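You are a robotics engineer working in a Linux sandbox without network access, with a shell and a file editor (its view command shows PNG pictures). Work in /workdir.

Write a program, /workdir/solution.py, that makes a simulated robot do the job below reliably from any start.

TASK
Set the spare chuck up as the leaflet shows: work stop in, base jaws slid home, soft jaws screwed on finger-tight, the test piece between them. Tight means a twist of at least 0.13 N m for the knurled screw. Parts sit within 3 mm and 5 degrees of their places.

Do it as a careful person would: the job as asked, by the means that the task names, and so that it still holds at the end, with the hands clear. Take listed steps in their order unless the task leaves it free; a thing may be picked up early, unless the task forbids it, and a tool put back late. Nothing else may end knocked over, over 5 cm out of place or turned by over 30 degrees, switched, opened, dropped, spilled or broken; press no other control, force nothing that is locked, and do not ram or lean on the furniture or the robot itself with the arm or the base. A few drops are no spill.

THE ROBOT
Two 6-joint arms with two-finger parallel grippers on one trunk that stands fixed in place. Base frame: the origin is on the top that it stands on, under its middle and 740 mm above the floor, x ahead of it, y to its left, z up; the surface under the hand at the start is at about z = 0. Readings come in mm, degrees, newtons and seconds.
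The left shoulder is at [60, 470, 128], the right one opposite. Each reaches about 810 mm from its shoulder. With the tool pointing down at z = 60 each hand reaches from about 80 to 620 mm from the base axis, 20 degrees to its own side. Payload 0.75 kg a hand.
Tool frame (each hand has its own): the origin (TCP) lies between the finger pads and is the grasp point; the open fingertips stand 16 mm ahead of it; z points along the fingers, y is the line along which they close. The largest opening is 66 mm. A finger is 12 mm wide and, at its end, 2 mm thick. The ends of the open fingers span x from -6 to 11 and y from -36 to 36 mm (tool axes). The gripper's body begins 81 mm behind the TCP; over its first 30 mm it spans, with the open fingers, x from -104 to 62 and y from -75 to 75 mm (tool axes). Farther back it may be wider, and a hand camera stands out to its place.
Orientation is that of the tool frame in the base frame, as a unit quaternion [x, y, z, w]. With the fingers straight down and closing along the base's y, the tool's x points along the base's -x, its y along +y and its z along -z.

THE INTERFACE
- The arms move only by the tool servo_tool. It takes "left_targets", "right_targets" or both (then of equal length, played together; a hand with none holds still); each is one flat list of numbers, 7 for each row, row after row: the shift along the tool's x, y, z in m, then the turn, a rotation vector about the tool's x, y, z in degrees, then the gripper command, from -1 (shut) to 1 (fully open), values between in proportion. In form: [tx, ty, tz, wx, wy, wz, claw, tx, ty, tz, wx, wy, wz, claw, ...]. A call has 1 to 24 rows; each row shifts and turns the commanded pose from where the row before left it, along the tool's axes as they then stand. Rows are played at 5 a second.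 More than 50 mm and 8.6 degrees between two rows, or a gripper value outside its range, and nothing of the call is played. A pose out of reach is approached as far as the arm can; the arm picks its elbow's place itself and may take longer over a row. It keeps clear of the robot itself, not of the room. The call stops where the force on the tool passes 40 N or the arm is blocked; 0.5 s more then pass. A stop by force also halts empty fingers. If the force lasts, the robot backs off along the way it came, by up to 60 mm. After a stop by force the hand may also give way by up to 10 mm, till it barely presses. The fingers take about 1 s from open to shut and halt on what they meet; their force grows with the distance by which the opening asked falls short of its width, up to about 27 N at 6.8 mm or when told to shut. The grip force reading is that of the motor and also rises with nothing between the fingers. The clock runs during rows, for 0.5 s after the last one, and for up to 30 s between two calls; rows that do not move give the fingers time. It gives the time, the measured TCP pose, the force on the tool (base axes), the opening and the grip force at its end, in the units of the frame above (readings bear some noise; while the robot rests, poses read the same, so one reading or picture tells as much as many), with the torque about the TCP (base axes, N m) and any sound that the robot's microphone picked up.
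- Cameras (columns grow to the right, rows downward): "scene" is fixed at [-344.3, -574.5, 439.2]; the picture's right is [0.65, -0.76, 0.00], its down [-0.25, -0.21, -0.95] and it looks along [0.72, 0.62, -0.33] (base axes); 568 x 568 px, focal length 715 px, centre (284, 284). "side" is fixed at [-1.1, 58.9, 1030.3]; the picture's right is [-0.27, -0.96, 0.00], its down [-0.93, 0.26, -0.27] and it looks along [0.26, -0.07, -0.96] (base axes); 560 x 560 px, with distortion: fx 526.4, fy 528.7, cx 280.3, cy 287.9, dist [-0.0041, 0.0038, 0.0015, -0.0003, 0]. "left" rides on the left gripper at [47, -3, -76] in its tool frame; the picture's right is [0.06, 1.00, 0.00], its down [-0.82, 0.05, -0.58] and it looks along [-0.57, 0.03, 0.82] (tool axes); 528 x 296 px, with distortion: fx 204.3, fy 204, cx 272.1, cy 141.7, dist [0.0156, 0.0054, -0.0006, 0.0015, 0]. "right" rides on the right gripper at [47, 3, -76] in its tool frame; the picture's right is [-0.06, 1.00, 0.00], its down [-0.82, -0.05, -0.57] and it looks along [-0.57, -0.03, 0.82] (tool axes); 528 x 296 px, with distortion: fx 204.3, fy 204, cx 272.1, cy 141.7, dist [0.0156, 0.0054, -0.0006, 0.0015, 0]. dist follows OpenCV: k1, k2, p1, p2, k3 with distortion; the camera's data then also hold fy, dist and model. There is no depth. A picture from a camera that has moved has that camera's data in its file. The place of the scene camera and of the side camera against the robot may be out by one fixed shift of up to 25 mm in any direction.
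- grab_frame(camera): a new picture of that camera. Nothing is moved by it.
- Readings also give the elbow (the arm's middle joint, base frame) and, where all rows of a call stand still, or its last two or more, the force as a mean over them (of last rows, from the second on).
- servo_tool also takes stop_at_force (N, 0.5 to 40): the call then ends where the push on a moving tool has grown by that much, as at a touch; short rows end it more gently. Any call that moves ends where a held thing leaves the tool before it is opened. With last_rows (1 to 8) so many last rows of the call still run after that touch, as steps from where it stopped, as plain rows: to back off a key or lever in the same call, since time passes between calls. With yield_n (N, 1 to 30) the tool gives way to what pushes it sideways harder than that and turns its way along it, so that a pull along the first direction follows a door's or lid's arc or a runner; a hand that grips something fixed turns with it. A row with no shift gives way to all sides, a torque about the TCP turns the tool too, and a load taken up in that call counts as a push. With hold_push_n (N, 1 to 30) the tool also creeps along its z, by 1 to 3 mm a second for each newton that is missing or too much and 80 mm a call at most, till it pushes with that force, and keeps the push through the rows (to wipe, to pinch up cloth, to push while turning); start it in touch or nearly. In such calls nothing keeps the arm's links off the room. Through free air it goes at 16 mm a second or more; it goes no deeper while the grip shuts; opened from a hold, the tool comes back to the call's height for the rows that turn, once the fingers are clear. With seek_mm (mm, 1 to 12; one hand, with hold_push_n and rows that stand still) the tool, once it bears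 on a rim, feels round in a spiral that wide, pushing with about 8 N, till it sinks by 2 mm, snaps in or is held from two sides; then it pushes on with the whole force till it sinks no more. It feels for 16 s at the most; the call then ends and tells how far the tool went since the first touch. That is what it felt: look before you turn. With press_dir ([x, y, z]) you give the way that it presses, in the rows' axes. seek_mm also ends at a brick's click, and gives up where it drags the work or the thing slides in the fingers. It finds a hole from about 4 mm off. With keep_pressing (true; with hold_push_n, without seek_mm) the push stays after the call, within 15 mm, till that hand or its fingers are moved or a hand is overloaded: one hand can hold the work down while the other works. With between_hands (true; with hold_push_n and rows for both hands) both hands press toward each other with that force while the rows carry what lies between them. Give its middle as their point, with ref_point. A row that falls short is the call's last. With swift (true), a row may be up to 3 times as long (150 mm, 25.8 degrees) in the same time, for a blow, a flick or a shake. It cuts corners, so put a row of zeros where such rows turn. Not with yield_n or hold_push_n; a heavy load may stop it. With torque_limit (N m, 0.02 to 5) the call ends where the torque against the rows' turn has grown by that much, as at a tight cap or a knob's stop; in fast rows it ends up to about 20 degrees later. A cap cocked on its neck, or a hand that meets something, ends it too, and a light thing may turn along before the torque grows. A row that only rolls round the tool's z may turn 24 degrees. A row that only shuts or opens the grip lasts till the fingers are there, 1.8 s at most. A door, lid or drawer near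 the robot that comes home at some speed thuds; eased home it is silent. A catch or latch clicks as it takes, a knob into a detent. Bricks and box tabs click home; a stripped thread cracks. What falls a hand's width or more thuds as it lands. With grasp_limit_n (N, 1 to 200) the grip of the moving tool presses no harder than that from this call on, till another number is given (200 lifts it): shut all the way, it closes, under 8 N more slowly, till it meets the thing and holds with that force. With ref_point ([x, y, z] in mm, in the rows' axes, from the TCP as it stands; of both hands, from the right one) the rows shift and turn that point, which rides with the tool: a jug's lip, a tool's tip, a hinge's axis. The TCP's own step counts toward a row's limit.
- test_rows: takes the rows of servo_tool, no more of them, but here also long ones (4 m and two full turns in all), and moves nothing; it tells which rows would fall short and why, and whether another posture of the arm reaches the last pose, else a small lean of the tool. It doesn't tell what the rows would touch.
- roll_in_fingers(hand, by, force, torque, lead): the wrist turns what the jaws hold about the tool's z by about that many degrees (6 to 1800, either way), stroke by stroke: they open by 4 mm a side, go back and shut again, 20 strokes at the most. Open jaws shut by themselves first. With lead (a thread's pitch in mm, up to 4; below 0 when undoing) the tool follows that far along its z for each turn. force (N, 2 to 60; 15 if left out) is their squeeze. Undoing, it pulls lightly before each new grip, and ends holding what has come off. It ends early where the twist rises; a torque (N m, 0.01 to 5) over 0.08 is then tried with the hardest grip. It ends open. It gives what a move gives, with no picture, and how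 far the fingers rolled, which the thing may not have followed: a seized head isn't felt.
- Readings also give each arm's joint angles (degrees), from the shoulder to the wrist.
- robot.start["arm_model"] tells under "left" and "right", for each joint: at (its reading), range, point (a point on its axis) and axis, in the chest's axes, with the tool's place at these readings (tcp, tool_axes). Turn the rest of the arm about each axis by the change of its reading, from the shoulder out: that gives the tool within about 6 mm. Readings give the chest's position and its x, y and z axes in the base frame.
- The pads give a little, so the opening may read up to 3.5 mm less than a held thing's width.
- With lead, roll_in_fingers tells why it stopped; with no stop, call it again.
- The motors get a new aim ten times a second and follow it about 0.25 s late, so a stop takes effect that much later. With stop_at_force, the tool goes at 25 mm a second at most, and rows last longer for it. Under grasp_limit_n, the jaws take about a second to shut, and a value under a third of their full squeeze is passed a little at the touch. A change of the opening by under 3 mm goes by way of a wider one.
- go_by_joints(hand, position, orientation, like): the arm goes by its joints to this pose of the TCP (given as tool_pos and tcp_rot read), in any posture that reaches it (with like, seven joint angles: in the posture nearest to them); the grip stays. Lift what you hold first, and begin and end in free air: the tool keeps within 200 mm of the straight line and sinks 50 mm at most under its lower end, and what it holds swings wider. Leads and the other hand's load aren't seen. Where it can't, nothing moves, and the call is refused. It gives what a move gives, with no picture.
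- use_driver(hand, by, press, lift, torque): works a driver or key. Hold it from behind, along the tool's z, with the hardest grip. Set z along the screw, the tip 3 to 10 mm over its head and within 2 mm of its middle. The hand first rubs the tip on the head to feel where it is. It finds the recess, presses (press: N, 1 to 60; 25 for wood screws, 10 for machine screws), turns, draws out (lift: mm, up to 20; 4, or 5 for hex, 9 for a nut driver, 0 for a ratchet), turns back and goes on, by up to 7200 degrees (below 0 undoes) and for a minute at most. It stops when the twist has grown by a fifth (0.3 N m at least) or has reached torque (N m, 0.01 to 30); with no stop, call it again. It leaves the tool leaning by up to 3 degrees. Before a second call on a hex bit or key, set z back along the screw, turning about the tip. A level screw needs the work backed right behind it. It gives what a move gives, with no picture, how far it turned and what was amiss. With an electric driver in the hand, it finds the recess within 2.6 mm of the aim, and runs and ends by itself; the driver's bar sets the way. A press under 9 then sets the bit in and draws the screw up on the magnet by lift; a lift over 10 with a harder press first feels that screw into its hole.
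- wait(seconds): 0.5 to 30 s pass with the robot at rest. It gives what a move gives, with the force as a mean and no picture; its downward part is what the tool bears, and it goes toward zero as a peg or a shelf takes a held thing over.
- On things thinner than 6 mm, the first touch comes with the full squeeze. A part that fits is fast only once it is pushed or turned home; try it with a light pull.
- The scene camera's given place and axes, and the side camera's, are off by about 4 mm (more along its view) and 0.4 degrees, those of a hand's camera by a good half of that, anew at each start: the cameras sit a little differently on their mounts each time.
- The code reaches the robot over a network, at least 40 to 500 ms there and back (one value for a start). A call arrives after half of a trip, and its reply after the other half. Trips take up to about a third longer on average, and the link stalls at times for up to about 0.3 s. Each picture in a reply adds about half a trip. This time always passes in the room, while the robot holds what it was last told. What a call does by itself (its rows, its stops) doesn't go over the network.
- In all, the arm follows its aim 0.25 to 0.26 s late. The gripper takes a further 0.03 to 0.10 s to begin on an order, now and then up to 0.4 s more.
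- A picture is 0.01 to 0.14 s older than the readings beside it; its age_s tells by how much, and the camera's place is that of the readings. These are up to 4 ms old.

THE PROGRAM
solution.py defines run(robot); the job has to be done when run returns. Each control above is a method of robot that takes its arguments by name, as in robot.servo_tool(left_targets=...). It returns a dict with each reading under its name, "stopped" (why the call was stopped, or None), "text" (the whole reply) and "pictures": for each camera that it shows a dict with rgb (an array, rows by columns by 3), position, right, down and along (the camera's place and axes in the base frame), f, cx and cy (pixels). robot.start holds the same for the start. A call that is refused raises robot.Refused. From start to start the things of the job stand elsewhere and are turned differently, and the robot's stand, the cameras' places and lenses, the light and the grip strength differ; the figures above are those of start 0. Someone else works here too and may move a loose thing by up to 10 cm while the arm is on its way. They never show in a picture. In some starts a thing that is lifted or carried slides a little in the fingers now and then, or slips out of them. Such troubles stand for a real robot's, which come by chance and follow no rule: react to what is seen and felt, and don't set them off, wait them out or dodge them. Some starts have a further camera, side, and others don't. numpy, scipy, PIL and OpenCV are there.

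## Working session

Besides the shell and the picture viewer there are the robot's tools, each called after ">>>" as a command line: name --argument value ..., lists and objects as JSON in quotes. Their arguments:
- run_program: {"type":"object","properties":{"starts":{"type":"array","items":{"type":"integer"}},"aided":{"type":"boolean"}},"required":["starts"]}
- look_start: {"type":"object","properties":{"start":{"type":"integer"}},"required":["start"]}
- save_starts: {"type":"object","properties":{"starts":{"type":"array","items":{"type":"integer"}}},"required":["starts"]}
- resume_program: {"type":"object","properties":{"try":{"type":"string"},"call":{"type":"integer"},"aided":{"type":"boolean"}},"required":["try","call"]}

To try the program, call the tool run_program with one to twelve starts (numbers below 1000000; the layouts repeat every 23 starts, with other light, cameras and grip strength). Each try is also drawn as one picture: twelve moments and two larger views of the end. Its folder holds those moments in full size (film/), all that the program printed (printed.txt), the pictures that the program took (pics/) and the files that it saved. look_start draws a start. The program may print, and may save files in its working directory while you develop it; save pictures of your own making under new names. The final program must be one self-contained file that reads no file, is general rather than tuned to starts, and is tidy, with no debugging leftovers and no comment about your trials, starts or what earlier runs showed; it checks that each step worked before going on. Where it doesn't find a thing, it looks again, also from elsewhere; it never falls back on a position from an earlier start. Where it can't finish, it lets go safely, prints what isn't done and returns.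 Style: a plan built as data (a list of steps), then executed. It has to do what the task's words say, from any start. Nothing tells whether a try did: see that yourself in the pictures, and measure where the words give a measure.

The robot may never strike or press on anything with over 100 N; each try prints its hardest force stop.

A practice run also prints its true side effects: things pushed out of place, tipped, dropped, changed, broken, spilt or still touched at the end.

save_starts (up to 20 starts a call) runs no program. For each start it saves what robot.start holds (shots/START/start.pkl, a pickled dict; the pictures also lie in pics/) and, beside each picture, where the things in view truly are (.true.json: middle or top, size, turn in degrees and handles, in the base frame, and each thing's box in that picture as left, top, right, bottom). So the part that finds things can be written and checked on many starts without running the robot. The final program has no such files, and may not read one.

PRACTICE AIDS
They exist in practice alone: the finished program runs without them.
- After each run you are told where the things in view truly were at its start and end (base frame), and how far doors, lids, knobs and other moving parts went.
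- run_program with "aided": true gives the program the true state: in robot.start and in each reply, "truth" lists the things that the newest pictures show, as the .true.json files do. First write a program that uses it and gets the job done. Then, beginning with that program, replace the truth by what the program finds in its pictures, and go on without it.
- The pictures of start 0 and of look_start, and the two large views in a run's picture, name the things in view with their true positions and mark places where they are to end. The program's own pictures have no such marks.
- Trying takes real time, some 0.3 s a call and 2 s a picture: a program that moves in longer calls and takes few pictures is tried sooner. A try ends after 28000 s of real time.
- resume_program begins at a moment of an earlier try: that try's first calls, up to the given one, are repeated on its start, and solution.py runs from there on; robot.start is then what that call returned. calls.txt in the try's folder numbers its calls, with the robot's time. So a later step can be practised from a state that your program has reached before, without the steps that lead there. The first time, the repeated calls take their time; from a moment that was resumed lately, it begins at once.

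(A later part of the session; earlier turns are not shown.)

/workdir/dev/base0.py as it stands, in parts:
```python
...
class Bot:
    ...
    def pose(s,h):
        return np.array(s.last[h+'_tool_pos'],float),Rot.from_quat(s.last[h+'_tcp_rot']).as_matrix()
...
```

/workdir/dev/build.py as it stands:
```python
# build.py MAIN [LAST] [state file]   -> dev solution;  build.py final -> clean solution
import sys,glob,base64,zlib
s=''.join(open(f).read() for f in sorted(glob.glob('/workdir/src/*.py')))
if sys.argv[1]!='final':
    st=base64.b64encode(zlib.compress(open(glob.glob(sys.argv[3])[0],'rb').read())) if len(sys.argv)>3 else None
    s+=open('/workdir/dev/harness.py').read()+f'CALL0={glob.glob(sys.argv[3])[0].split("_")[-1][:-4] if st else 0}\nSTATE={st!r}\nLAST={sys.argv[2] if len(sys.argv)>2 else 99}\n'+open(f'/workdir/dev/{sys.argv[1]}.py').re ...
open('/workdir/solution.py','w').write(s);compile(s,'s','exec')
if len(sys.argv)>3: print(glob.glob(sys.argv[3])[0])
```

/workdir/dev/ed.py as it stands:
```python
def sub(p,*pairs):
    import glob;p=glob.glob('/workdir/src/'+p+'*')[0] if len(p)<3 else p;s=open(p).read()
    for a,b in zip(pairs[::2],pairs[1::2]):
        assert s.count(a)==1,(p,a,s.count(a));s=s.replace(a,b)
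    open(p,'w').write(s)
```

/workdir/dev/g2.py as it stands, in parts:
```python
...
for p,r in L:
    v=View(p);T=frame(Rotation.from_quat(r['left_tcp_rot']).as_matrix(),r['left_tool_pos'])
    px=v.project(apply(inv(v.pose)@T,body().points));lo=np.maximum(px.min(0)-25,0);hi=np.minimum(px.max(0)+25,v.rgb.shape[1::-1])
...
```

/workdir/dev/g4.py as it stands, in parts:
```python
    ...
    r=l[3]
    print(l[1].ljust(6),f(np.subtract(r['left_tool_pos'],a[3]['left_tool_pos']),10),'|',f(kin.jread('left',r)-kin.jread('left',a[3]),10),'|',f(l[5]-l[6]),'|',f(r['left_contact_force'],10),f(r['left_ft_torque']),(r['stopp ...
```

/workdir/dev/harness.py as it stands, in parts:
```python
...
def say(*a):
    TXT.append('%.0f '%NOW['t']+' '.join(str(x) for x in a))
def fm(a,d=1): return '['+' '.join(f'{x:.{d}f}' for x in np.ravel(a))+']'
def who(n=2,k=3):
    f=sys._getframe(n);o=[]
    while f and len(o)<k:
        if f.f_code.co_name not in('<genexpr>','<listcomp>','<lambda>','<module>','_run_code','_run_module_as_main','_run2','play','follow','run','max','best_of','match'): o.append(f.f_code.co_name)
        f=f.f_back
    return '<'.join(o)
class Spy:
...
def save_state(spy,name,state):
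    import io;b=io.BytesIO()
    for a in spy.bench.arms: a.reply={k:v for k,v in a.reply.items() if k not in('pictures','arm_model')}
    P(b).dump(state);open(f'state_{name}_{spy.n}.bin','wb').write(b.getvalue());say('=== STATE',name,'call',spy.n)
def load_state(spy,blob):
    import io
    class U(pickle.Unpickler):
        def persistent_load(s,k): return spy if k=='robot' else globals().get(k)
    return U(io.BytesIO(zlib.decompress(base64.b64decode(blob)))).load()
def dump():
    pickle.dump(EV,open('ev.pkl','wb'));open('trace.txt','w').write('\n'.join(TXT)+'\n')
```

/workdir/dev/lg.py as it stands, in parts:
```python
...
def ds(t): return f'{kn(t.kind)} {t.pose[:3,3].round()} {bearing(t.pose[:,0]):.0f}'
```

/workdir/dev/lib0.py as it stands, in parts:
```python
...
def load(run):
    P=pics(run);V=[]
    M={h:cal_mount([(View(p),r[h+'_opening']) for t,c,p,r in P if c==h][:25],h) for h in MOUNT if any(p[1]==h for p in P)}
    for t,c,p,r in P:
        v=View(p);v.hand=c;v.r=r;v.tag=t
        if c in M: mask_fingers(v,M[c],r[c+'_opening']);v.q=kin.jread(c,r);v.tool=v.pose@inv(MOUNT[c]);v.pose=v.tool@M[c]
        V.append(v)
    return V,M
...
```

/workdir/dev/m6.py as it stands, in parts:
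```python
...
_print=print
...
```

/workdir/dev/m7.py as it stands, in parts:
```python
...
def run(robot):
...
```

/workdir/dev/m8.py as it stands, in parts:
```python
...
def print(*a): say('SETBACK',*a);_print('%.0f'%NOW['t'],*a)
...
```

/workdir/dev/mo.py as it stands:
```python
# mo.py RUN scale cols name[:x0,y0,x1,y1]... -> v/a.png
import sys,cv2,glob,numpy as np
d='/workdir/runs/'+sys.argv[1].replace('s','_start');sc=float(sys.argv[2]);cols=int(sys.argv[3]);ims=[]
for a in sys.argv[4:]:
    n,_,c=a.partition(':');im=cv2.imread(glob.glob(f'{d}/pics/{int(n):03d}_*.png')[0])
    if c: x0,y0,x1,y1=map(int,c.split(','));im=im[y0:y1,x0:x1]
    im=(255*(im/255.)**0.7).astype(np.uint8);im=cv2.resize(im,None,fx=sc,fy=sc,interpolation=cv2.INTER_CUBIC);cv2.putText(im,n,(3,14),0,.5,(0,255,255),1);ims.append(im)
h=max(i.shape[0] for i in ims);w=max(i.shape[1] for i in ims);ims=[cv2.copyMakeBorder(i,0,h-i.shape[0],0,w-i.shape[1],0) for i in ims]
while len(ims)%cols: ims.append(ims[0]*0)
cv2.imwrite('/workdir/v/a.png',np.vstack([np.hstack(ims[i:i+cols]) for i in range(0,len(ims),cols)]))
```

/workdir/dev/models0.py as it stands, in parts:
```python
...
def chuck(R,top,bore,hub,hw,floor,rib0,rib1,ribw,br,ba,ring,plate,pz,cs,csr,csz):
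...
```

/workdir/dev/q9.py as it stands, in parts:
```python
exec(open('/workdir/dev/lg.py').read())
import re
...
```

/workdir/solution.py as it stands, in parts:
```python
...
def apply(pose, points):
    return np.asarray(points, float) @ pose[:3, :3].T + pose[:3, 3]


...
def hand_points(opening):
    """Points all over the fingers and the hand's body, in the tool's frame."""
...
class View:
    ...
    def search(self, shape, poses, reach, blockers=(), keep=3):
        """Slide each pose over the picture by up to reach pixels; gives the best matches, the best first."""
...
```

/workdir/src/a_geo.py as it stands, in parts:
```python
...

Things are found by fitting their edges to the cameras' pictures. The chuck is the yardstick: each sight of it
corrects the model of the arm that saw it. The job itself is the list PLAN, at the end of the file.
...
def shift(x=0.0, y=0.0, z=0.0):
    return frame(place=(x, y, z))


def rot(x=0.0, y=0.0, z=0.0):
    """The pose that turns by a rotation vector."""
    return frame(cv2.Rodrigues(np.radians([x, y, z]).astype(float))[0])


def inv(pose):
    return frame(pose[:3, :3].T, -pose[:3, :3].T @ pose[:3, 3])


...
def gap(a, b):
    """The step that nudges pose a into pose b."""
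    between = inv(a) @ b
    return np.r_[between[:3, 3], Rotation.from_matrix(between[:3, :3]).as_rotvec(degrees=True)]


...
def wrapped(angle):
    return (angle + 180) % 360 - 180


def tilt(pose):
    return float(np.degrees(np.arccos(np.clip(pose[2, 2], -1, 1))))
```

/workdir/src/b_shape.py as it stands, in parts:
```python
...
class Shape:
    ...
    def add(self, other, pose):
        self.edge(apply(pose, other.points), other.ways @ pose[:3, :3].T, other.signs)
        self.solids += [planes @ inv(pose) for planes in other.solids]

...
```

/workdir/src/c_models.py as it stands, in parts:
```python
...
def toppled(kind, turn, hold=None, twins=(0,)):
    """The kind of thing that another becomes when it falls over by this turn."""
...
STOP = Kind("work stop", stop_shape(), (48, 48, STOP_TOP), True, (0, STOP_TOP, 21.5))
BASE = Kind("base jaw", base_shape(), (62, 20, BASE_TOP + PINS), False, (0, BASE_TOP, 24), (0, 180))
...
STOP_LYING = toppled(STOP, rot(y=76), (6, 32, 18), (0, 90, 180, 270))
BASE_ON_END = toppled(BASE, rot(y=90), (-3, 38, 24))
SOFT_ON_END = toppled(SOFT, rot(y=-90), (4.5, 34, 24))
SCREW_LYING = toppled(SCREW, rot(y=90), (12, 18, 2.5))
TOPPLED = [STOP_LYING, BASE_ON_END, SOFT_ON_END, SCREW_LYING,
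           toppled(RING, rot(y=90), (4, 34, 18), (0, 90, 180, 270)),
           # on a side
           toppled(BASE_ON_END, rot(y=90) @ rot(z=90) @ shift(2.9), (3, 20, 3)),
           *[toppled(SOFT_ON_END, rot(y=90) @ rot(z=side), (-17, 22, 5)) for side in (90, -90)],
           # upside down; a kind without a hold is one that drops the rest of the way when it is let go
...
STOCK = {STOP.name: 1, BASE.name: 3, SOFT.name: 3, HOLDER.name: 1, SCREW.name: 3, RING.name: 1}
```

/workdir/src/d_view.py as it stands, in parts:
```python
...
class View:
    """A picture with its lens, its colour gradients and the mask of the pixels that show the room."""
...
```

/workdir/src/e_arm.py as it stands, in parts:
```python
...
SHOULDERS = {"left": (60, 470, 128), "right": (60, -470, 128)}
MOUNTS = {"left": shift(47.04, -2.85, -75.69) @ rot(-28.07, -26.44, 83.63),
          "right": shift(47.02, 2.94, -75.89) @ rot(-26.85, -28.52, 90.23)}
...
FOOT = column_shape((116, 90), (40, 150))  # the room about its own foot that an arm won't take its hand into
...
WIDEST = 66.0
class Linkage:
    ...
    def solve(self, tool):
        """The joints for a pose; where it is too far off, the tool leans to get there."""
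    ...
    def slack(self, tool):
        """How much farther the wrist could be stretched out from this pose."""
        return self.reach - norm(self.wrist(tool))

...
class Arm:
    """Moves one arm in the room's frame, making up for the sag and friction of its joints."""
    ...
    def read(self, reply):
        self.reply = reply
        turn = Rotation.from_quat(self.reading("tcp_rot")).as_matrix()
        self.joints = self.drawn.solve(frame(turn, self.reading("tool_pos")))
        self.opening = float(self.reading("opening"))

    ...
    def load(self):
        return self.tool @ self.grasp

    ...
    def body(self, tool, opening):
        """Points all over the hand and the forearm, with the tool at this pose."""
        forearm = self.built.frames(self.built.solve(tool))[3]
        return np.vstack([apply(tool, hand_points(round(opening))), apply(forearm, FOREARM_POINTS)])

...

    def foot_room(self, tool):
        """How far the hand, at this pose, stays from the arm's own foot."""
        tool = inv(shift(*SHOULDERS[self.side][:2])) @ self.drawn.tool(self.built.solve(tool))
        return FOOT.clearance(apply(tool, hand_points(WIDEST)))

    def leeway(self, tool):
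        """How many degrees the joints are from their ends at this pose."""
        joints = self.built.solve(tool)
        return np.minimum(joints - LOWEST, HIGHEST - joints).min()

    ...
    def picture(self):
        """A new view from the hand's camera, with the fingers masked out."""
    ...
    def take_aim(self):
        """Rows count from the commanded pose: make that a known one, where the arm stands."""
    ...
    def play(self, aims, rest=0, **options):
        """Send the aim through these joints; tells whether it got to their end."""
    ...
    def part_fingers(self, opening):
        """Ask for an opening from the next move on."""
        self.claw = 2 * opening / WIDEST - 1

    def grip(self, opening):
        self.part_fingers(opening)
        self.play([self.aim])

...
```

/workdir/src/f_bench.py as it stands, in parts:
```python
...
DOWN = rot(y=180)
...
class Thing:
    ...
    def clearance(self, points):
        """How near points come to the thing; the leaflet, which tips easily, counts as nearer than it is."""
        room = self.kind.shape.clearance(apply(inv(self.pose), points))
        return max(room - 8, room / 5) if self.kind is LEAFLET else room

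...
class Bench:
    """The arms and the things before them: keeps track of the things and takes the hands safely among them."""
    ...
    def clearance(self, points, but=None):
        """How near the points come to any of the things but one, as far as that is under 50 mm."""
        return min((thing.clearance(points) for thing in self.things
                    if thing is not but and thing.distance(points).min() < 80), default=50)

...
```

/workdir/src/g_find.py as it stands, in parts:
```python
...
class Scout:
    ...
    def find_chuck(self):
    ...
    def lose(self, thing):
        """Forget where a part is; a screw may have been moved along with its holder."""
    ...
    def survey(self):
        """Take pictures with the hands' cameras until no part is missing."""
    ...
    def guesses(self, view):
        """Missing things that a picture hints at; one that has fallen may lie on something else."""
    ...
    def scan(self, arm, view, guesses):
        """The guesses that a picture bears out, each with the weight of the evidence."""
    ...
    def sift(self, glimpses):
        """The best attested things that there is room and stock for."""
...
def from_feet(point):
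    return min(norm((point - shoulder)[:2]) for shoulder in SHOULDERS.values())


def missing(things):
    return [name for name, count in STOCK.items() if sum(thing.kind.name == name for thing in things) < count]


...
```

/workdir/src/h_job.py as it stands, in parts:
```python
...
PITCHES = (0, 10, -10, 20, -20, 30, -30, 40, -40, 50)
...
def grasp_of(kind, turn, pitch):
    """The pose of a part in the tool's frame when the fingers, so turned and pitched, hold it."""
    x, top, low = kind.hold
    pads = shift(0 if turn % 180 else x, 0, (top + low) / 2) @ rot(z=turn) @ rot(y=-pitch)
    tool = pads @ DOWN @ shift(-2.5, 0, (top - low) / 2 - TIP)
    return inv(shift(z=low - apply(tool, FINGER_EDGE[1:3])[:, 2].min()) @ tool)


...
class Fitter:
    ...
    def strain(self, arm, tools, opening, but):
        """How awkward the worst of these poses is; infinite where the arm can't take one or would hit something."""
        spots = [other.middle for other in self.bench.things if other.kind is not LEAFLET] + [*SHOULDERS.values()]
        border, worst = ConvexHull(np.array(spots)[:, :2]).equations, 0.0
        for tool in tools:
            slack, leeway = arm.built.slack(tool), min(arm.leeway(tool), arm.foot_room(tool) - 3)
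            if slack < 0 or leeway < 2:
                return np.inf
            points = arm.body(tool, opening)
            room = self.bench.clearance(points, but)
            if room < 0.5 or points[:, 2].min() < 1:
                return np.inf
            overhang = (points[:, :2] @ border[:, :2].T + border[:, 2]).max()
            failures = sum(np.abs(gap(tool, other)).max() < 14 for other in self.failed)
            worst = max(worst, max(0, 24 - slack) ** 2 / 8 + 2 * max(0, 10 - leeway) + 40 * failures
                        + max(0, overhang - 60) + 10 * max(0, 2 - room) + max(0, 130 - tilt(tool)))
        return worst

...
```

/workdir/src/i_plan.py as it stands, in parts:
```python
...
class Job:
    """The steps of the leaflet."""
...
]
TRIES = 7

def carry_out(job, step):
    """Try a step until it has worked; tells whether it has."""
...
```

View /workdir/v/a.png

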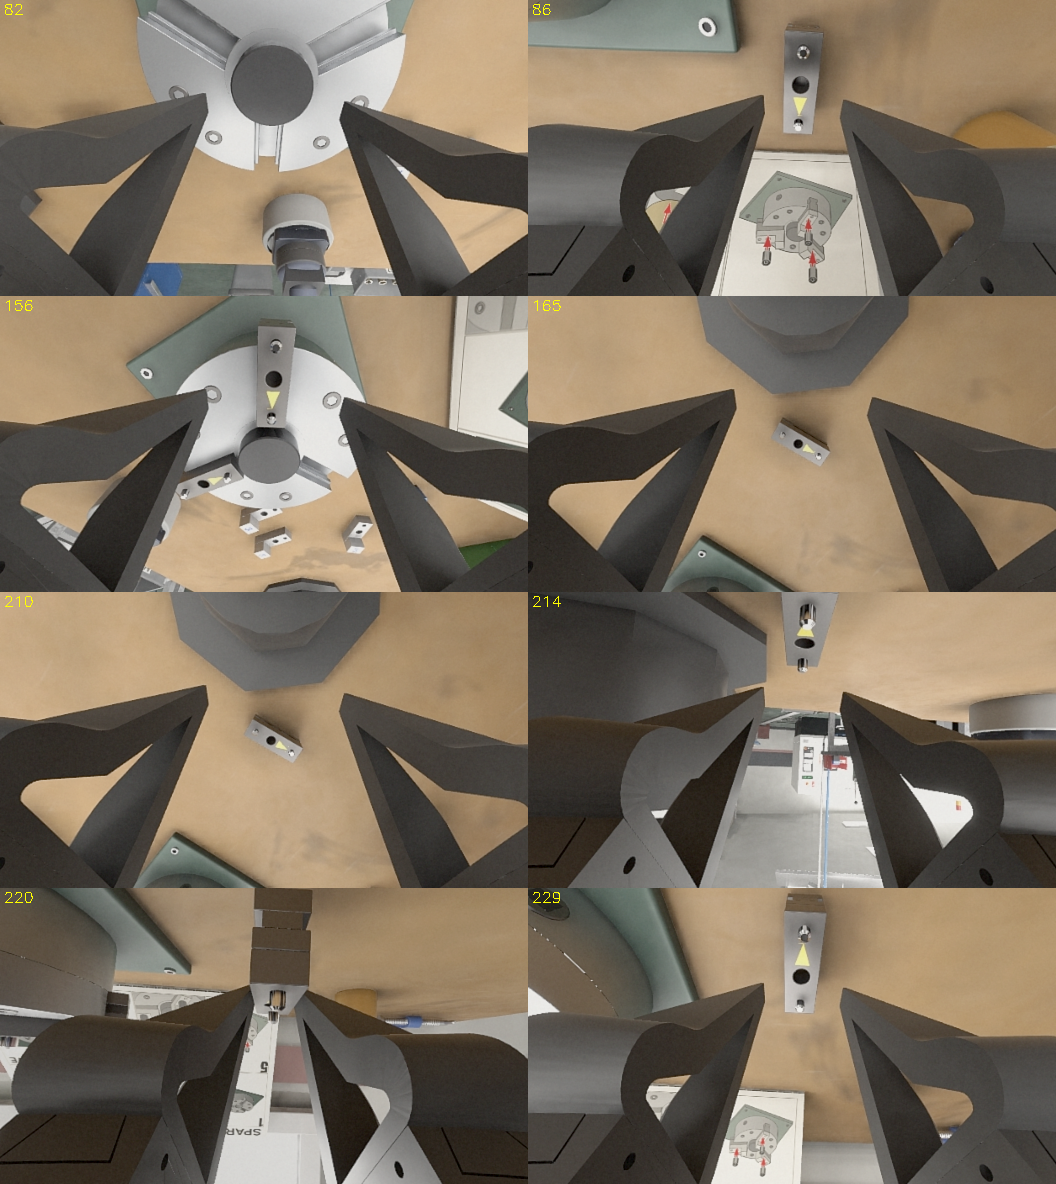

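```bash
cd /workdir
cat > dev/rp.py <<'EOF'
# offline replay of the pictures of an unaided run
exec(open('/workdir/dev/lg.py').read())
import json,os
def pic(f):
    p=json.load(open(f[:-4]+'.json'));p['rgb']=cv2.imread(f)[...,::-1].copy();return p
class Fake:
    class Refused(Exception): pass
    def __init__(s,run):
        s.d='/workdir/runs/'+run.replace('s','_start');fs=sorted(glob.glob(s.d+'/pics/*.png'))
        s.start={'pictures':{os.path.basename(f)[4:-4]:pic(f) for f in fs if '/000_' in f}}
        s.fs=[f for f in fs if '/000_' not in f];s.i=0
        for side in SHOULDERS:
            T=View(s.start['pictures'][side]).pose@inv(MOUNTS[side])
            s.start.update({side+'_tool_pos':T[:3,3],side+'_tcp_rot':Rotation.from_matrix(T[:3,:3]).as_quat(),side+'_opening':65.9})
    def seek(s,n): s.i=next(i for i,f in enumerate(s.fs) if int(os.path.basename(f)[:3])>=n)
    def grab_frame(s,camera):
        while camera not in os.path.basename(s.fs[s.i]): s.i+=1
        s.i+=1;s.last=int(os.path.basename(s.fs[s.i-1])[:3]);return {'pictures':{camera:pic(s.fs[s.i-1])}}
Bench.travel=lambda *a:None;Arm.move=lambda *a:None
def replay(run):
    r=Fake(run);job=Job(r);job.find_chuck();job.scout.survey();print('surveyed to',r.last,[ds(t) for t in job.bench.things]);return r,job
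EOF
cat > dev/r90.py <<'EOF'
exec(open('/workdir/dev/rp.py').read())
r,job=replay('035s90');b=job.bench;f=job.fitter
t=max((t for t in b.things if t.kind is BASE),key=lambda t:t.pose[1,3]);arm=b.arms[0]
print(ds(t),from_feet(t.middle),arm.built.errors)
for pitch in sorted(PITCHES):
  for turn in (0,180):
    tool=t.pose@inv(grasp_of(BASE,turn,pitch));pts=arm.body(tool,38)
    print(pitch,turn,'leeway %.0f foot %.1f room %.1f low %.1f'%(arm.leeway(tool),arm.foot_room(tool),b.clearance(pts,t),pts[:,2].min()),arm.built.solve(tool).round(),f.strain(arm,[tool],38,t))
EOF
python3 dev/r90.py; cat dev/q9.py; ls runs | grep 027; cat dev/m7.py 2>/dev/null
```

```text
surveyed to 57 ['MAST [ 8. -7.  0.] 0', 'CHUCK [244.  38.   0.] -0', 'LEAFLET [516.  28.   1.] -2', 'STOP [306. 264.   0.] -0', 'SOFT [ 272. -230.    0.] 52', 'BASE [352. 184.   0.] 177', 'SOFT [ 152. -110.    0.] 5', 'SCREW [ 356. -187.    5.] 89', 'BASE [153. 231.   0.] 101', 'SCREW [ 355. -238.    5.] 89', 'SOFT [ 133. -190.    0.] 5', 'RING [407. 344.   0.] 1', 'SCREW [ 354. -287.    5.] 89', 'HOLDER [ 355. -237.    0.] 89', 'BASE [167. 337.   0.] -172']
BASE [167. 337.   0.] -172 170.50847903706597 [ 13.7 -11.5  -4.6  -0.4   0.6   0.7   0.   -0.8  -0.1  -1.7   1.9   1.4  -0.2  -0.   -0.2   0.   -0.1   0. ]
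-40 0 leeway 9 foot -34.2 room 27.1 low 23.3 [-108.  -17.  161.   42.   62.   36.] inf
-40 180 leeway 29 foot 2.7 room 30.1 low 23.3 [-25.   1. 141. -18.  73. -22.] inf
-30 0 leeway 10 foot -24.6 room 30.9 low 23.2 [-97. -25. 160.  37.  58.  53.] inf
-30 180 leeway 26 foot -0.1 room 34.9 low 23.2 [-29.  -7. 144. -16.  67. -28.] inf
-20 0 leeway 11 foot -21.1 room 31.9 low 23.2 [-83. -30. 159.  27.  53.  73.] inf
-20 180 leeway 22 foot -4.7 room 34.4 low 23.2 [-35. -15. 148. -12.  62. -35.] inf
-10 0 leeway 13 foot -17.9 room 31.8 low 23.1 [-68. -31. 157.  15.  51.  95.] inf
-10 180 leeway 19 foot -8.8 room 34.7 low 23.1 [-43. -22. 151.  -6.  56. -46.] inf
0 0 leeway 16 foot -14.5 room 35.2 low 24.8 [-55. -28. 154.   3.  53. 116.] inf
0 180 leeway 16 foot -12.0 room 35.1 low 24.8 [-53. -28. 154.   3.  52. -62.] inf
10 0 leeway 19 foot -11.2 room 34.9 low 24.8 [-44. -23. 151.  -6.  57. 132.] inf
10 180 leeway 13 foot -15.3 room 34.5 low 24.8 [-66. -31. 157.  15.  51. -82.] inf
20 0 leeway 22 foot -7.7 room 34.6 low 24.7 [-36. -16. 148. -12.  63. 144.] inf
20 180 leeway 11 foot -19.0 room 31.6 low 24.7 [ -81.  -31.  159.   27.   54. -105.] inf
30 0 leeway 22 foot -2.5 room 35.0 low 24.7 [-30.  -9. 144. -16.  69. 152.] inf
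30 180 leeway 10 foot -21.5 room 32.0 low 24.7 [ -95.  -27.  160.   37.   59. -125.] inf
40 0 leeway 17 foot 2.3 room 34.7 low 24.6 [-25.  -1. 141. -19.  74. 157.] inf
40 180 leeway 10 foot -27.0 room 29.0 low 24.6 [-107.  -19.  160.   42.   64. -142.] inf
50 0 leeway 13 foot 3.7 room 31.3 low 24.5 [-22.   7. 137. -20.  80. 161.] inf
50 180 leeway 10 foot -36.2 room 27.1 low 24.5 [-116.   -8.  160.   45.   68. -155.] inf
exec(open('/workdir/dev/lg.py').read())
import re
D=Linkage('left',0);out=pickle.load(open('/workdir/runs/027_start0/map.pkl','rb'))
def P(r,z,pitch,lean,roll): return shift(60,470)@rot(z=-40)@shift(r,0,z)@rot(x=lean)@rot(y=-pitch)@DOWN@rot(z=roll)
T={};lim=[]
for z,p,l,q,t in out:
    m=re.search(r'\(row (\d+): ([^;]*); short by ([\d.]+) mm',t)
    if not m: s='  --'
    else:
        r=290-10*(int(m[1])-3)+float(m[3]);s='%3.0f%s'%(r,' ' if 'body' in m[2] else 'j')
        if 'body' in m[2] and int(m[1])>3: lim.append((r,z,p,l,q))
    T.setdefault((z,p,l),[]).append(s)
if __name__=='__main__':
    for k,v in T.items(): print('%-13s'%str(k),' '.join(v))
027_start0
# map the self-collision guard with test_rows
def run(robot):
    arm=Arm(robot,'left');arm.robot=Spy(robot);arm.take_aim();D=arm.drawn;out=[]
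    def P(r,z,pitch,lean,roll): return shift(60,470)@rot(z=-40)@shift(r,0,z)@rot(x=lean)@rot(y=-pitch)@DOWN@rot(z=roll)
    arm.play([D.solve(P(330,200,0,0,0))],rest=2);here=D.tool(arm.aim)
    cases=[(z,p,0,q) for z in (40,80,140,210) for p in (-20,0,20,40) for q in range(-165,166,30)]+[(z,10,25,q) for z in (40,140) for q in range(-135,136,30)]
    for z,p,l,q in cases:
        rs=list(range(290,80,-10));poses=[P(330,200,0,0,q/2),P(330,200,0,0,q)]+[P(r,z,p,l,q) for r in rs];rows=[];a=here
        for b in poses: s=gap(a,b);rows+=[*s[:3]/1000,*s[3:],1.0];a=b
        try: t=robot.test_rows(left_targets=[float(x) for x in rows])['text']
        except robot.Refused as e: t='REF '+str(e)
        out.append((z,p,l,q,t))
    pickle.dump(out,open('map.pkl','wb'));print(out[13][-1][:600])
```

```bash
cd /workdir && cat > dev/m11.py <<'EOF'
# map the self-collision guard with test_rows, narrower openings
def run(robot):
    arm=Arm(robot,'left');arm.robot=Spy(robot);arm.take_aim();D=arm.drawn;out=[]
    def P(r,z,pitch,az,roll): return shift(60,470)@rot(z=az)@shift(r,0,z)@rot(y=-pitch)@DOWN@rot(z=roll)
    for op in (66,38):
        arm.part_fingers(op);arm.play([D.solve(P(330,200,0,-40,0))],rest=6);here=D.tool(arm.aim)
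        cases=[(z,p,az,q) for z,p,az in ((20,0,-40),(40,0,-40),(40,20,-40),(40,0,-51),(40,0,-62),(40,0,-85),(70,0,-40),(110,0,-40)) for q in range(-165,166,30)]
        for z,p,az,q in cases:
            rs=list(range(250,80,-10));poses=[P(330,200,0,-40,q/2),P(330,200,0,az,q)]+[P(r,z,p,az,q) for r in rs];rows=[];a=here
            for b in poses: s=gap(a,b);rows+=[*s[:3]/1000,*s[3:],arm.claw];a=b
            try: t=robot.test_rows(left_targets=[float(x) for x in rows])['text']
            except robot.Refused as e: t='REF '+str(e)
            out.append((op,z,p,az,q,t))
    pickle.dump(out,open('map.pkl','wb'))
EOF
python3 dev/build.py m11
```

```text
(no output)
```

>>> run_program --starts '[90]' --aided true

```text
start 90: the program ran to its end; ended at 27 s after 195 calls; force stops 0; side effects: none; picture: runs/036_start90/film.png
truly, at the start (base frame, mm): work stop middle [298.0, 275.0, 17.0], turned -87.0 degrees; base jaw middle [345.0, 195.0, 21.0], turned 177.0 degrees; soft jaw middle [144.0, -98.0, 15.0], turned 5.0 degrees; base jaw middle [144.0, 241.0, 21.0], turned 102.0 degrees; soft jaw middle [125.0, -178.0, 15.0], turned 5.0 degrees; base jaw middle [159.0, 348.0, 21.0], turned -172.0 degrees; soft jaw middle [264.0, -218.0, 15.0], turned 52.0 degrees; test piece middle [400.0, 355.0, 24.0], turned 115.0 degrees; knurled screw middle [347.0, -175.0, 25.0], turned -91.0 degrees; knurled screw middle [346.0, -225.0, 25.0], turned -91.0 degrees; knurled screw middle [346.0, -275.0, 25.0], turned -91.0 degrees; leaflet middle [506.0, 40.0, 133.0], turned -92.0 degrees; screw holder middle [346.0, -225.0, 12.0], turned -91.0 degrees; parts bin middle [485.0, -440.0, 63.0], turned -90.0 degrees
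truly, at the end (base frame, mm): work stop middle [298.0, 275.0, 17.0], turned -87.0 degrees; base jaw middle [345.0, 195.0, 21.0], turned 177.0 degrees; soft jaw middle [144.0, -98.0, 15.0], turned 5.0 degrees; base jaw middle [144.0, 241.0, 21.0], turned 102.0 degrees; soft jaw middle [125.0, -178.0, 15.0], turned 5.0 degrees; base jaw middle [159.0, 348.0, 21.0], turned -172.0 degrees; soft jaw middle [264.0, -218.0, 15.0], turned 52.0 degrees; test piece middle [400.0, 355.0, 24.0], turned 115.0 degrees; knurled screw middle [347.0, -175.0, 25.0], turned -91.0 degrees; knurled screw middle [346.0, -225.0, 25.0], turned -91.0 degrees; knurled screw middle [346.0, -275.0, 25.0], turned -91.0 degrees; screw holder middle [346.0, -225.0, 12.0], turned -91.0 degrees; leaflet middle [506.0, 40.0, 133.0], turned -92.0 degrees; parts bin middle [485.0, -440.0, 63.0], turned -90.0 degrees; g clamp middle [545.0, 490.0, 13.0], turned -80.0 degrees
```

```bash
cd /workdir && cp final_v2.py solution.py && cat > dev/q21.py <<'EOF'
exec(open('/workdir/dev/lg.py').read())
import re
out=pickle.load(open('/workdir/runs/036_start90/map.pkl','rb'))
def P(r,z,pitch,az,roll): return rot(z=az)@shift(r,0,z)@rot(y=-pitch)@DOWN@rot(z=roll)
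T={};lim=[]
for op,z,p,az,q,t in out:
    m=re.search(r'\(row (\d+): ([^;]*); short by ([\d.]+) mm',t)
    if not m: s='   --   '
    else:
        r=250-10*(int(m[1])-3)+float(m[3]);s='%3.0f%s%+3.0f '%(r,' ' if 'body' in m[2] else 'j',FOOT.clearance(apply(P(r,z,p,az,q),hand_points(op))))
        if 'body' in m[2] and int(m[1])>3: lim.append((op,r,z,p,az,q))
    T.setdefault((op,z,p,az),[]).append(s)
if __name__=='__main__':
  for k,v in T.items(): print('%-18s'%str(k),' '.join(v))
  print(out[13][-1][:400])
EOF
python3 dev/q21.py
```

```text
(66, 20, 0, -40)   157  +6  174  -4  181  -4  181  -4  178  -4  152  -2  148  -3  176  -4  183  -4  181  -4  177  -4  161  +9 
(66, 40, 0, -40)   140  -7  170  -1  179  -2  179  -1  175  +5  147  +6  141  -0  171  +1  180  -1  178  -2  172  +1  145  -2 
(66, 40, 20, -40)  205 -11  187 -12  214  -5  213  -5  192  -9  165  -8  162  -8  189 -11  211  -5  214  -5  191 -10  207 -11 
(66, 40, 0, -51)   139  -8  162  -7  178  -2  175  -5  175  +4  147  +6  134  -7  165  -5  180  +0  176  -5  173  +1  145  -2 
(66, 40, 0, -62)   138  -9  157  -7  176  -4  170  -7  170  +0  146  +5  138  -3  160  -7  173  -7  170  -7  171  +0  145  -2 
(66, 40, 0, -85)   144  -3  169  -2  167  -7  174  -6  160  -7  140  -1  147  +5  170  -0  167  -7  171  -7  157  -7  141  -6 
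(66, 70, 0, -40)   127  -3  154  -3  167  -0  168  +0  159  +0  137  +1  132  -3  156  -3  168  +0  167  -0  158  +1  132  -1 
(66, 110, 0, -40)     --     95  +3  104  +3  104  +3   96  +3     --       --    100  +3  104  +3  102  +3     --       --   
(38, 20, 0, -40)   157  +6  166  -4  168  -4  168  -4  170  -4  152  -2  151  -2  168  -4  170  -4  167  -4  169  -4  161  +9 
(38, 40, 0, -40)   142  -5  163  -0  167  +0  166  +0  166  +4  148  +7  145  +3  165  +3  167  +0  166  -0  165  +2  145  -2 
(38, 40, 20, -40)  205 -11  181 -12  214  -5  213  -5  185 -12  167  -8  164  -8  184 -12  211  -5  214  -5  182 -12  207 -11 
(38, 40, 0, -51)   139  -8  159  -4  165  -1  163  -3  166  +4  148  +6  137  -4  160  -2  166  -0  161  -5  164  +1  146  -1 
(38, 40, 0, -62)   138  -9  151  -7  162  -4  155  -7  161  -2  147  +6  136  -4  154  -7  161  -5  155  -7  160  -4  145  -2 
(38, 40, 0, -85)   144  -3  159  -4  152  -8  161  -5  151  -7  137  -4  147  +5  161  -1  154  -7  159  -7  148  -7  141  -6 
(38, 70, 0, -40)   130  -3  148  -1  154  +0  153  -1  151  +0  137  +1  135  -1  150  -1  153  -2  152  -1  149  +0  134  +1 
(38, 110, 0, -40)     --       --       --       --       --       --       --       --       --       --       --       --   
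left hand would fall short: row 12, 13, 14, 15, 16, 17, 18, 19 (row 12: the arm would meet the robot's body; short by 10.0 mm and 0.0 degrees; no clear posture reaches the last pose from here)
```

```bash
cd /workdir && python3 - <<'EOF'
exec(open('dev/ed.py').read())
sub('e','''    def foot_room(self, tool):''','''    def foot_room(self, tool, opening=WIDEST):''','FOOT.clearance(apply(tool, hand_points(WIDEST)))','FOOT.clearance(apply(tool, hand_points(round(opening))))')
sub('h','''            slack, leeway = arm.built.slack(tool), min(arm.leeway(tool), arm.foot_room(tool) - 3)
            if slack < 0 or leeway < 2:
''','''            slack, leeway, foot = arm.built.slack(tool), arm.leeway(tool), arm.foot_room(tool, opening)
            if slack < 0 or leeway < 2 or foot < -4:
''','''                        + max(0, overhang - 60) + 10 * max(0, 2 - room) + max(0, 130 - tilt(tool)))
''','''                        + max(0, overhang - 60) + 10 * max(0, 2 - room) + max(0, 13 - foot) ** 2 / 4
                        + max(0, 130 - tilt(tool)))
''')
sub('c','''TOPPLED = [STOP_LYING, BASE_ON_END, SOFT_ON_END, SCREW_LYING,
''','''TOPPLED = [STOP_LYING, BASE_ON_END, SOFT_ON_END, SCREW_LYING,
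           toppled(STOP, rot(y=90), (8, 32, 18), (0, 90, 180, 270)),
''')
sub('i','TRIES = 7','TRIES = 12')
EOF
cat > dev/r81.py <<'EOF'
exec(open('/workdir/dev/rp.py').read())
r,job=replay('035s81');b=job.bench;sc=job.scout
t=next(t for t in b.things if t.kind is STOP);true=t.pose[:3,3]+(-40,6,0);print('true',true)
for k in TOPPLED: print(kn(k),k.name,np.round(k.size,1),k.hold,k.shape.pose[:3,3])
t.pose=shift(270,140,95);sc.lose(t);arm=b.arms[0];gl=[]
for n in (73,76,80,83,86,89,92,95,98):
    r.seek(n);v=arm.picture();t0=time.time();g=sc.scan(arm,v,sc.guesses(v));gl+=g
    print(n,'%.0fs'%(time.time()-t0),['%.2f %s'%(w,ds(x)) for w,x in sorted(g,key=lambda a:-a[0])],'=>',[ds(x) for x in sc.sift(gl)])
EOF
python3 dev/r81.py
```

```text
surveyed to 52 ['MAST [-17.  11.   0.] 0', 'CHUCK [216.  64.   0.] 0', 'LEAFLET [499.  67.   0.] 1', 'STOP [348. 252.   0.] 3', 'HOLDER [ 324. -141.    0.] 55', 'SCREW [ 324. -140.    5.] 55', 'SCREW [ 295. -181.    5.] 63', 'SCREW [ 353. -100.    5.] 60', 'RING [329. 402.   0.] -3', 'BASE [289. 327.   0.] -146', 'SOFT [ 141. -105.    0.] 15', 'SOFT [ 204. -222.    0.] 27', 'BASE [169. 219.   0.] -178', 'SOFT [ 118. -181.    0.] 4', 'BASE [162. 349.   0.] 84']
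true [308.1 257.8   0. ]
STOP_LYING work stop [42.4 47.4 49.7] (6, 32, 18) [-17.2   0.   18.6]
BASE_ON_END base jaw [39.4 19.9 61.6] (-3, 38, 24) [-19.9   0.   30.8]
SOFT_ON_END soft jaw [29.7 24.1 62.9] (4.5, 34, 24) [15.   0.  31.4]
SCREW_LYING knurled screw [40.3 17.8 17.8] (12, 18, 2.5) [-20.9   0.    8.9]
TOPPLED4 work stop [33.  47.4 47.4] (8, 32, 18) [-17.2   0.   23.7]
TOPPLED5 test piece [46.3 53.1 53.1] (4, 34, 18) [-24.1   0.   26.5]
TOPPLED6 base jaw [61.6 33.6 19.9] (3, 20, 3) [-30.8   2.9   9.9]
TOPPLED7 soft jaw [62.9 29.7 24.1] (-17, 22, 5) [-31.4   0.   12.1]
TOPPLED8 soft jaw [62.9 29.7 24.1] (-17, 22, 5) [-31.4   0.   12.1]
TOPPLED9 work stop [47.4 47.4 33. ] (0, 15, 2.5) [-23.6   0.   17.2]
TOPPLED10 soft jaw [69.2 24.1 34.5] (14, 28, 14) [35.  0. 16.]
TOPPLED11 knurled screw [17.8 17.8 40.3] (0, 20, 6) [-8.9  0.  20.1]
73 17s ['0.25 TOPPLED4 [310. 257.   0.] 21', '0.05 STOP_LYING [238. 125.  68.] -30', '0.05 TOPPLED4 [251. 113.  69.] 150'] => ['TOPPLED4 [310. 257.   0.] 21']
76 14s [] => ['TOPPLED4 [310. 257.   0.] 21']
80 19s ['0.03 STOP_LYING [287. 143.  13.] 0'] => ['TOPPLED4 [310. 257.   0.] 21']
83 26s ['0.02 TOPPLED4 [239. 129.  78.] -30'] => ['TOPPLED4 [310. 257.   0.] 21']
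86 25s ['0.00 TOPPLED4 [310. 262.   0.] -162'] => ['TOPPLED4 [310. 257.   0.] 21']
89 22s [] => ['TOPPLED4 [310. 257.   0.] 21']
92 34s ['0.33 TOPPLED4 [310. 257.   0.] 21', '0.00 STOP [313. 264.   0.] -0'] => ['TOPPLED4 [310. 257.   0.] 21']
95 27s ['0.35 TOPPLED4 [310. 258.   0.] 21', '0.08 STOP_LYING [272. 104.  66.] 77', '0.04 TOPPLED4 [180. 222.   0.] 83', '0.00 STOP_LYING [263. 106.  72.] 60'] => ['TOPPLED4 [310. 258.   0.] 21']
98 29s ['0.17 STOP_LYING [271. 103.  64.] 76', '0.17 TOPPLED4 [309. 257.   0.] 20', '0.16 TOPPLED4 [309. 258.   0.] 20', '0.15 TOPPLED4 [275. 106.  65.] 114', '0.11 TOPPLED4 [261. 122.  73.] 99'] => ['TOPPLED4 [310. 258.   0.] 21']
```

```bash
cd /workdir && cat dev/m6.py dev/st.py; ls runs | sed 's/_start.*//' | uniq -c | tail -18 | tr '\n' ' '; grep -h -B1 "slipped from" runs/0{26,29,30}_*/trace.txt | cut -c1-260 | head -40
```

```text
# practice only: let go of parts on the way, tilted, so that the recovery gets exercised
DROP={'on':False}
TRIES=4
PLAN=PLAN[:11]+[PLAN[20],PLAN[-1]]
def HOOK(job,i):
    DROP.update(on=i in(1,3,6,9,11),F=job.fitter,rs=np.random.RandomState(int(abs(job.bench.chuck.pose[0,3])*1000)%100000+i))
_tv=Bench.travel
def tv(b,arm,goal):
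    if not(arm.held and DROP['on'] and who(2,1) in('lower','slide')): return _tv(b,arm,goal)
    DROP['on']=False;rs,F=DROP['rs'],DROP['F'];th=arm.held
    for k in range(400):
        d=(goal-arm.tool)[:2,3];xy=arm.load[:2,3]+unit(d)*min(norm(d),rs.uniform(20,150))+rs.randn(2)*15
        if k<300 and b.chuck.distance((*xy,0))<0: continue
        R=rot(z=rs.rand()*360)@rot(x=rs.uniform(50,80))@rot(z=rs.choice([0,90,180,270])+rs.randn()*10)
        tool=shift(z=-8)@b.skimming(arm,shift(*xy)@R@inv(arm.grasp))
        if F.strain(arm,[tool],66,th)<30: break
    say('DROP',th.kind.name,fm(xy,0),'tilt %.0f'%tilt(R),k)
    _tv(b,arm,tool);arm.grip(WIDEST)
Bench.travel=tv
_pg=Fitter.plan_grasp
def pg(s,thing,kind,ways,but):
    t=time.process_time();c=_pg(s,thing,kind,ways,but)
    if c and who(2,1)=='take':
        a=c.arm;T=c.end@inv(c.grasp@c.righting);s.bench.robot.ref=c.end
        say('PLAN',kind.name,fm(thing.kind.size,0),a.side,'pitch %.0f'%np.degrees(np.arcsin(-inv(c.grasp)[2,0])),'cost %.0f slack %.0f'%(c.cost,a.built.slack(T)),fm(a.built.solve(c.start@inv(c.grasp)),0),fm(a.built.solve(T),0),'cpu %.1f'%(time.process_time()-t))
    return c
Fitter.plan_grasp=pg
_sv=Scout.survey
def sv(s,*a):
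    t=time.process_time();p=NOW['pic'];_sv(s,*a);say('SURVEY pics',p+1,NOW['pic'],'missing',missing(s.bench.things),'cpu %.0f'%(time.process_time()-t))
Scout.survey=sv
_print=print
def print(*a): say('SETBACK',*a);_print('%.0f'%NOW['t'],*a)
def run(robot):
    spy=Spy(robot)
    try:
        if STATE: job,first=load_state(spy,STATE)
        else: job,first=Job(spy),0
        spy.bench=job.bench;bad=False
        for i,step in list(enumerate(PLAN))[first:LAST]:
            save_state(spy,i,(job,i));say('STEP',step.what)
            if 'HOOK' in globals(): HOOK(job,i)
            if bad and i<11: continue
            if not carry_out(job,step): print('GAVE UP at',i);bad=i>1
        else: save_state(spy,LAST,(job,LAST))
    except Exception: print(traceback.format_exc()[-350:])
    finally: dump()
# compact stats per step: attempts (calls) per step
import sys,glob,re
for d in sorted(sum([glob.glob(f'/workdir/runs/{a}_*') for a in sys.argv[1:]],[])):
    try: T=open(d+'/trace.txt').read()
    except: continue
    o=[]
    for s in T.split(' STEP ')[1:]:
        h=s.split('\n')[0];L=s.split('\n')
        if h.startswith('slide'): o.append('b%d'%sum('press<noses_in' in l and 'settle' in p for p,l in zip(L,L[1:])))
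        elif h.startswith(('put','set')): o.append({'put the w':'w','put a sof':'s','set a scr':'k','put the t':'t'}[h[:9]]+'%d'%(sum('move<lower' in l for l in L)+1))
        if 'SETBACK' in s: o.append('!%d'%s.count('SETBACK'))
    F=max(max(abs(float(x)) for x in m.split()) for m in re.findall(r'F\[([^\]]*)\]',T))
    print(d.split('/')[-1],' '.join(o),'Fmax',F)
      2 019      10 020       3 021       2 022       2 023       2 024       1 025      12 026       1 027       2 028      12 029      12 030       4 031      12 032       1 033       1 034      12 035       1 036 189 85  travel<slide 13 l [31.5 -0.2 45.9 -0.3 -0.1 0.1] o0.0 F[-2 3 -1]  
189 SETBACK slide a base jaw home (slot 2): the base jaw has slipped from the fingers
--
293 135 go_by take_aim<travel 0 l [-155.3 122.7 34.8 5.5 13.8 -48.5] o0.0 F[0 -1 0]  
293 SETBACK slide a base jaw home (slot 3): the base jaw has slipped from the fingers
--
214 87 go_by take_aim<travel 0 l [-7.2 -46.8 48.5 -0.6 -0.6 8.0] o0.0 F[2 -2 0]  
214 SETBACK slide a base jaw home (slot 1): the base jaw has slipped from the fingers
--
178 80 go_by take_aim<travel 0 l [34.7 10.0 39.4 0.7 -0.2 -13.9] o0.0 F[0 0 -0]  
178 SETBACK slide a base jaw home (slot 2): the base jaw has slipped from the fingers
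--
234 98 go_by take_aim<travel 0 l [54.6 32.7 37.4 1.2 -0.3 -7.3] o0.0 F[-1 1 -2]  
234 SETBACK slide a base jaw home (slot 2): the base jaw has slipped from the fingers
--
229 112 go_by take_aim<move 0 l [-361.6 81.7 -41.5 -2.6 1.6 -112.4] o0.0 F[0 0 1]  
229 SETBACK slide a base jaw home (slot 3): the base jaw has slipped from the fingers
--
398 190 go_by take_aim<travel 0 r [75.8 -34.4 5.9 -1.6 -0.5 20.1] o0.0 F[-1 -2 -1]  
398 SETBACK put a soft jaw on (slot 3): the soft jaw has slipped from the fingers
--
465 208 go_by take_aim<travel 0 r [106.8 -123.0 29.8]t2.9 o0.0 F[-0 -1 -1]  
465 SETBACK set a screw in (slot 1): the knurled screw has slipped from the fingers
--
571 244 go_by take_aim<travel 0 r [169.4 -140.5 21.0]t96.3 o0.0 F[-3 -4 -1]  
571 SETBACK set a screw in (slot 1): the knurled screw has slipped from the fingers
--
148 48 go_by take_aim<move 0 l [82.0 245.5 -27.0]t0.3 o0.0 F[-2 1 -1]  
148 SETBACK put the work stop in: the work stop has slipped from the fingers
--
209 89 go_by take_aim<travel 0 l [98.9 124.0 -27.8 0.0 -0.9 162.8] o0.0 F[-0 1 -0]  
209 SETBACK slide a base jaw home (slot 2): the base jaw has slipped from the fingers
--
325 151 go_by take_aim<travel 0 l [-0.8 14.1 33.6 0.6 0.4 -0.4] o0.0 F[-0 -0 0]  
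325 SETBACK put a soft jaw on (slot 1): the soft jaw has slipped from the fingers
```

```bash
cd /workdir && python3 - <<'EOF'
s=open('dev/m6.py').read()
tail=s[s.index('_pg=Fitter'):s.index('def run(robot)')]
open('dev/m12.py','w').write('''# practice only: let go of every part once, somewhere on its way, so that the recovery gets exercised
DROP={'on':False}
TRIES=4
PLAN=PLAN[:11]+[PLAN[20],PLAN[-1]]
def HOOK(job,i):
    DROP.update(on=True,F=job.fitter,rs=np.random.RandomState(int(abs(job.bench.chuck.pose[0,3])*1000)%100000+i))
_r3=Arm.run
def _run2(arm,path):
    if not(arm.held and DROP['on'] and who(2,2) in('travel<lower','travel<slide')): return _r3(arm,path)
    DROP['on']=False;rs=DROP['rs'];k=rs.randint(1,len(path)+1)
    R=rot(z=rs.rand()*360);R=R@rot(x=rs.uniform(0,22))@inv(R)
    def tilted(q):
        T=arm.built.tool(q);c=shift(*T[:3,3]);T2=c@R@inv(c)@T
        return q+wrapped(arm.built.solve(T2)-q) if DROP['F'].strain(arm,[T2],66,arm.held)<60 else q
    _r3(arm,path[:k]+[tilted(path[k-1])]);say('DROP',arm.held.kind.name,fm(arm.load[:3,3],0),'tilt %.0f'%tilt(arm.load),k,len(path))
    arm.part_fingers(WIDEST);_r3(arm,[tilted(q) for q in path[k-1:k+4]]);arm.grip(WIDEST)
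Arm.run=_run2
'''+tail+'''def print(*a):
    say('SETBACK',*a)
    if 'slipped' not in str(a): _print('%.0f'%NOW['t'],*a)
def run(robot):
    spy=Spy(robot)
    try:
        if STATE: job,first=load_state(spy,STATE)
        else: job,first=Job(spy),0
        spy.bench=job.bench;bad=set()
        for i,step in list(enumerate(PLAN))[first:LAST]:
            if step.arguments in bad and i<12 or i==11 and bad: continue
            save_state(spy,i,(job,i));say('STEP',step.what);HOOK(job,i)
            if not carry_out(job,step):
                print('GAVE UP at',i);bad.add(step.arguments)
                for name in missing(job.bench.things): STOCK[name]-=1
                if len(bad)>1: break
    except Exception: print(traceback.format_exc()[-350:])
    finally: dump()
''')
EOF
python3 dev/build.py m12
```

```text
(no output)
```

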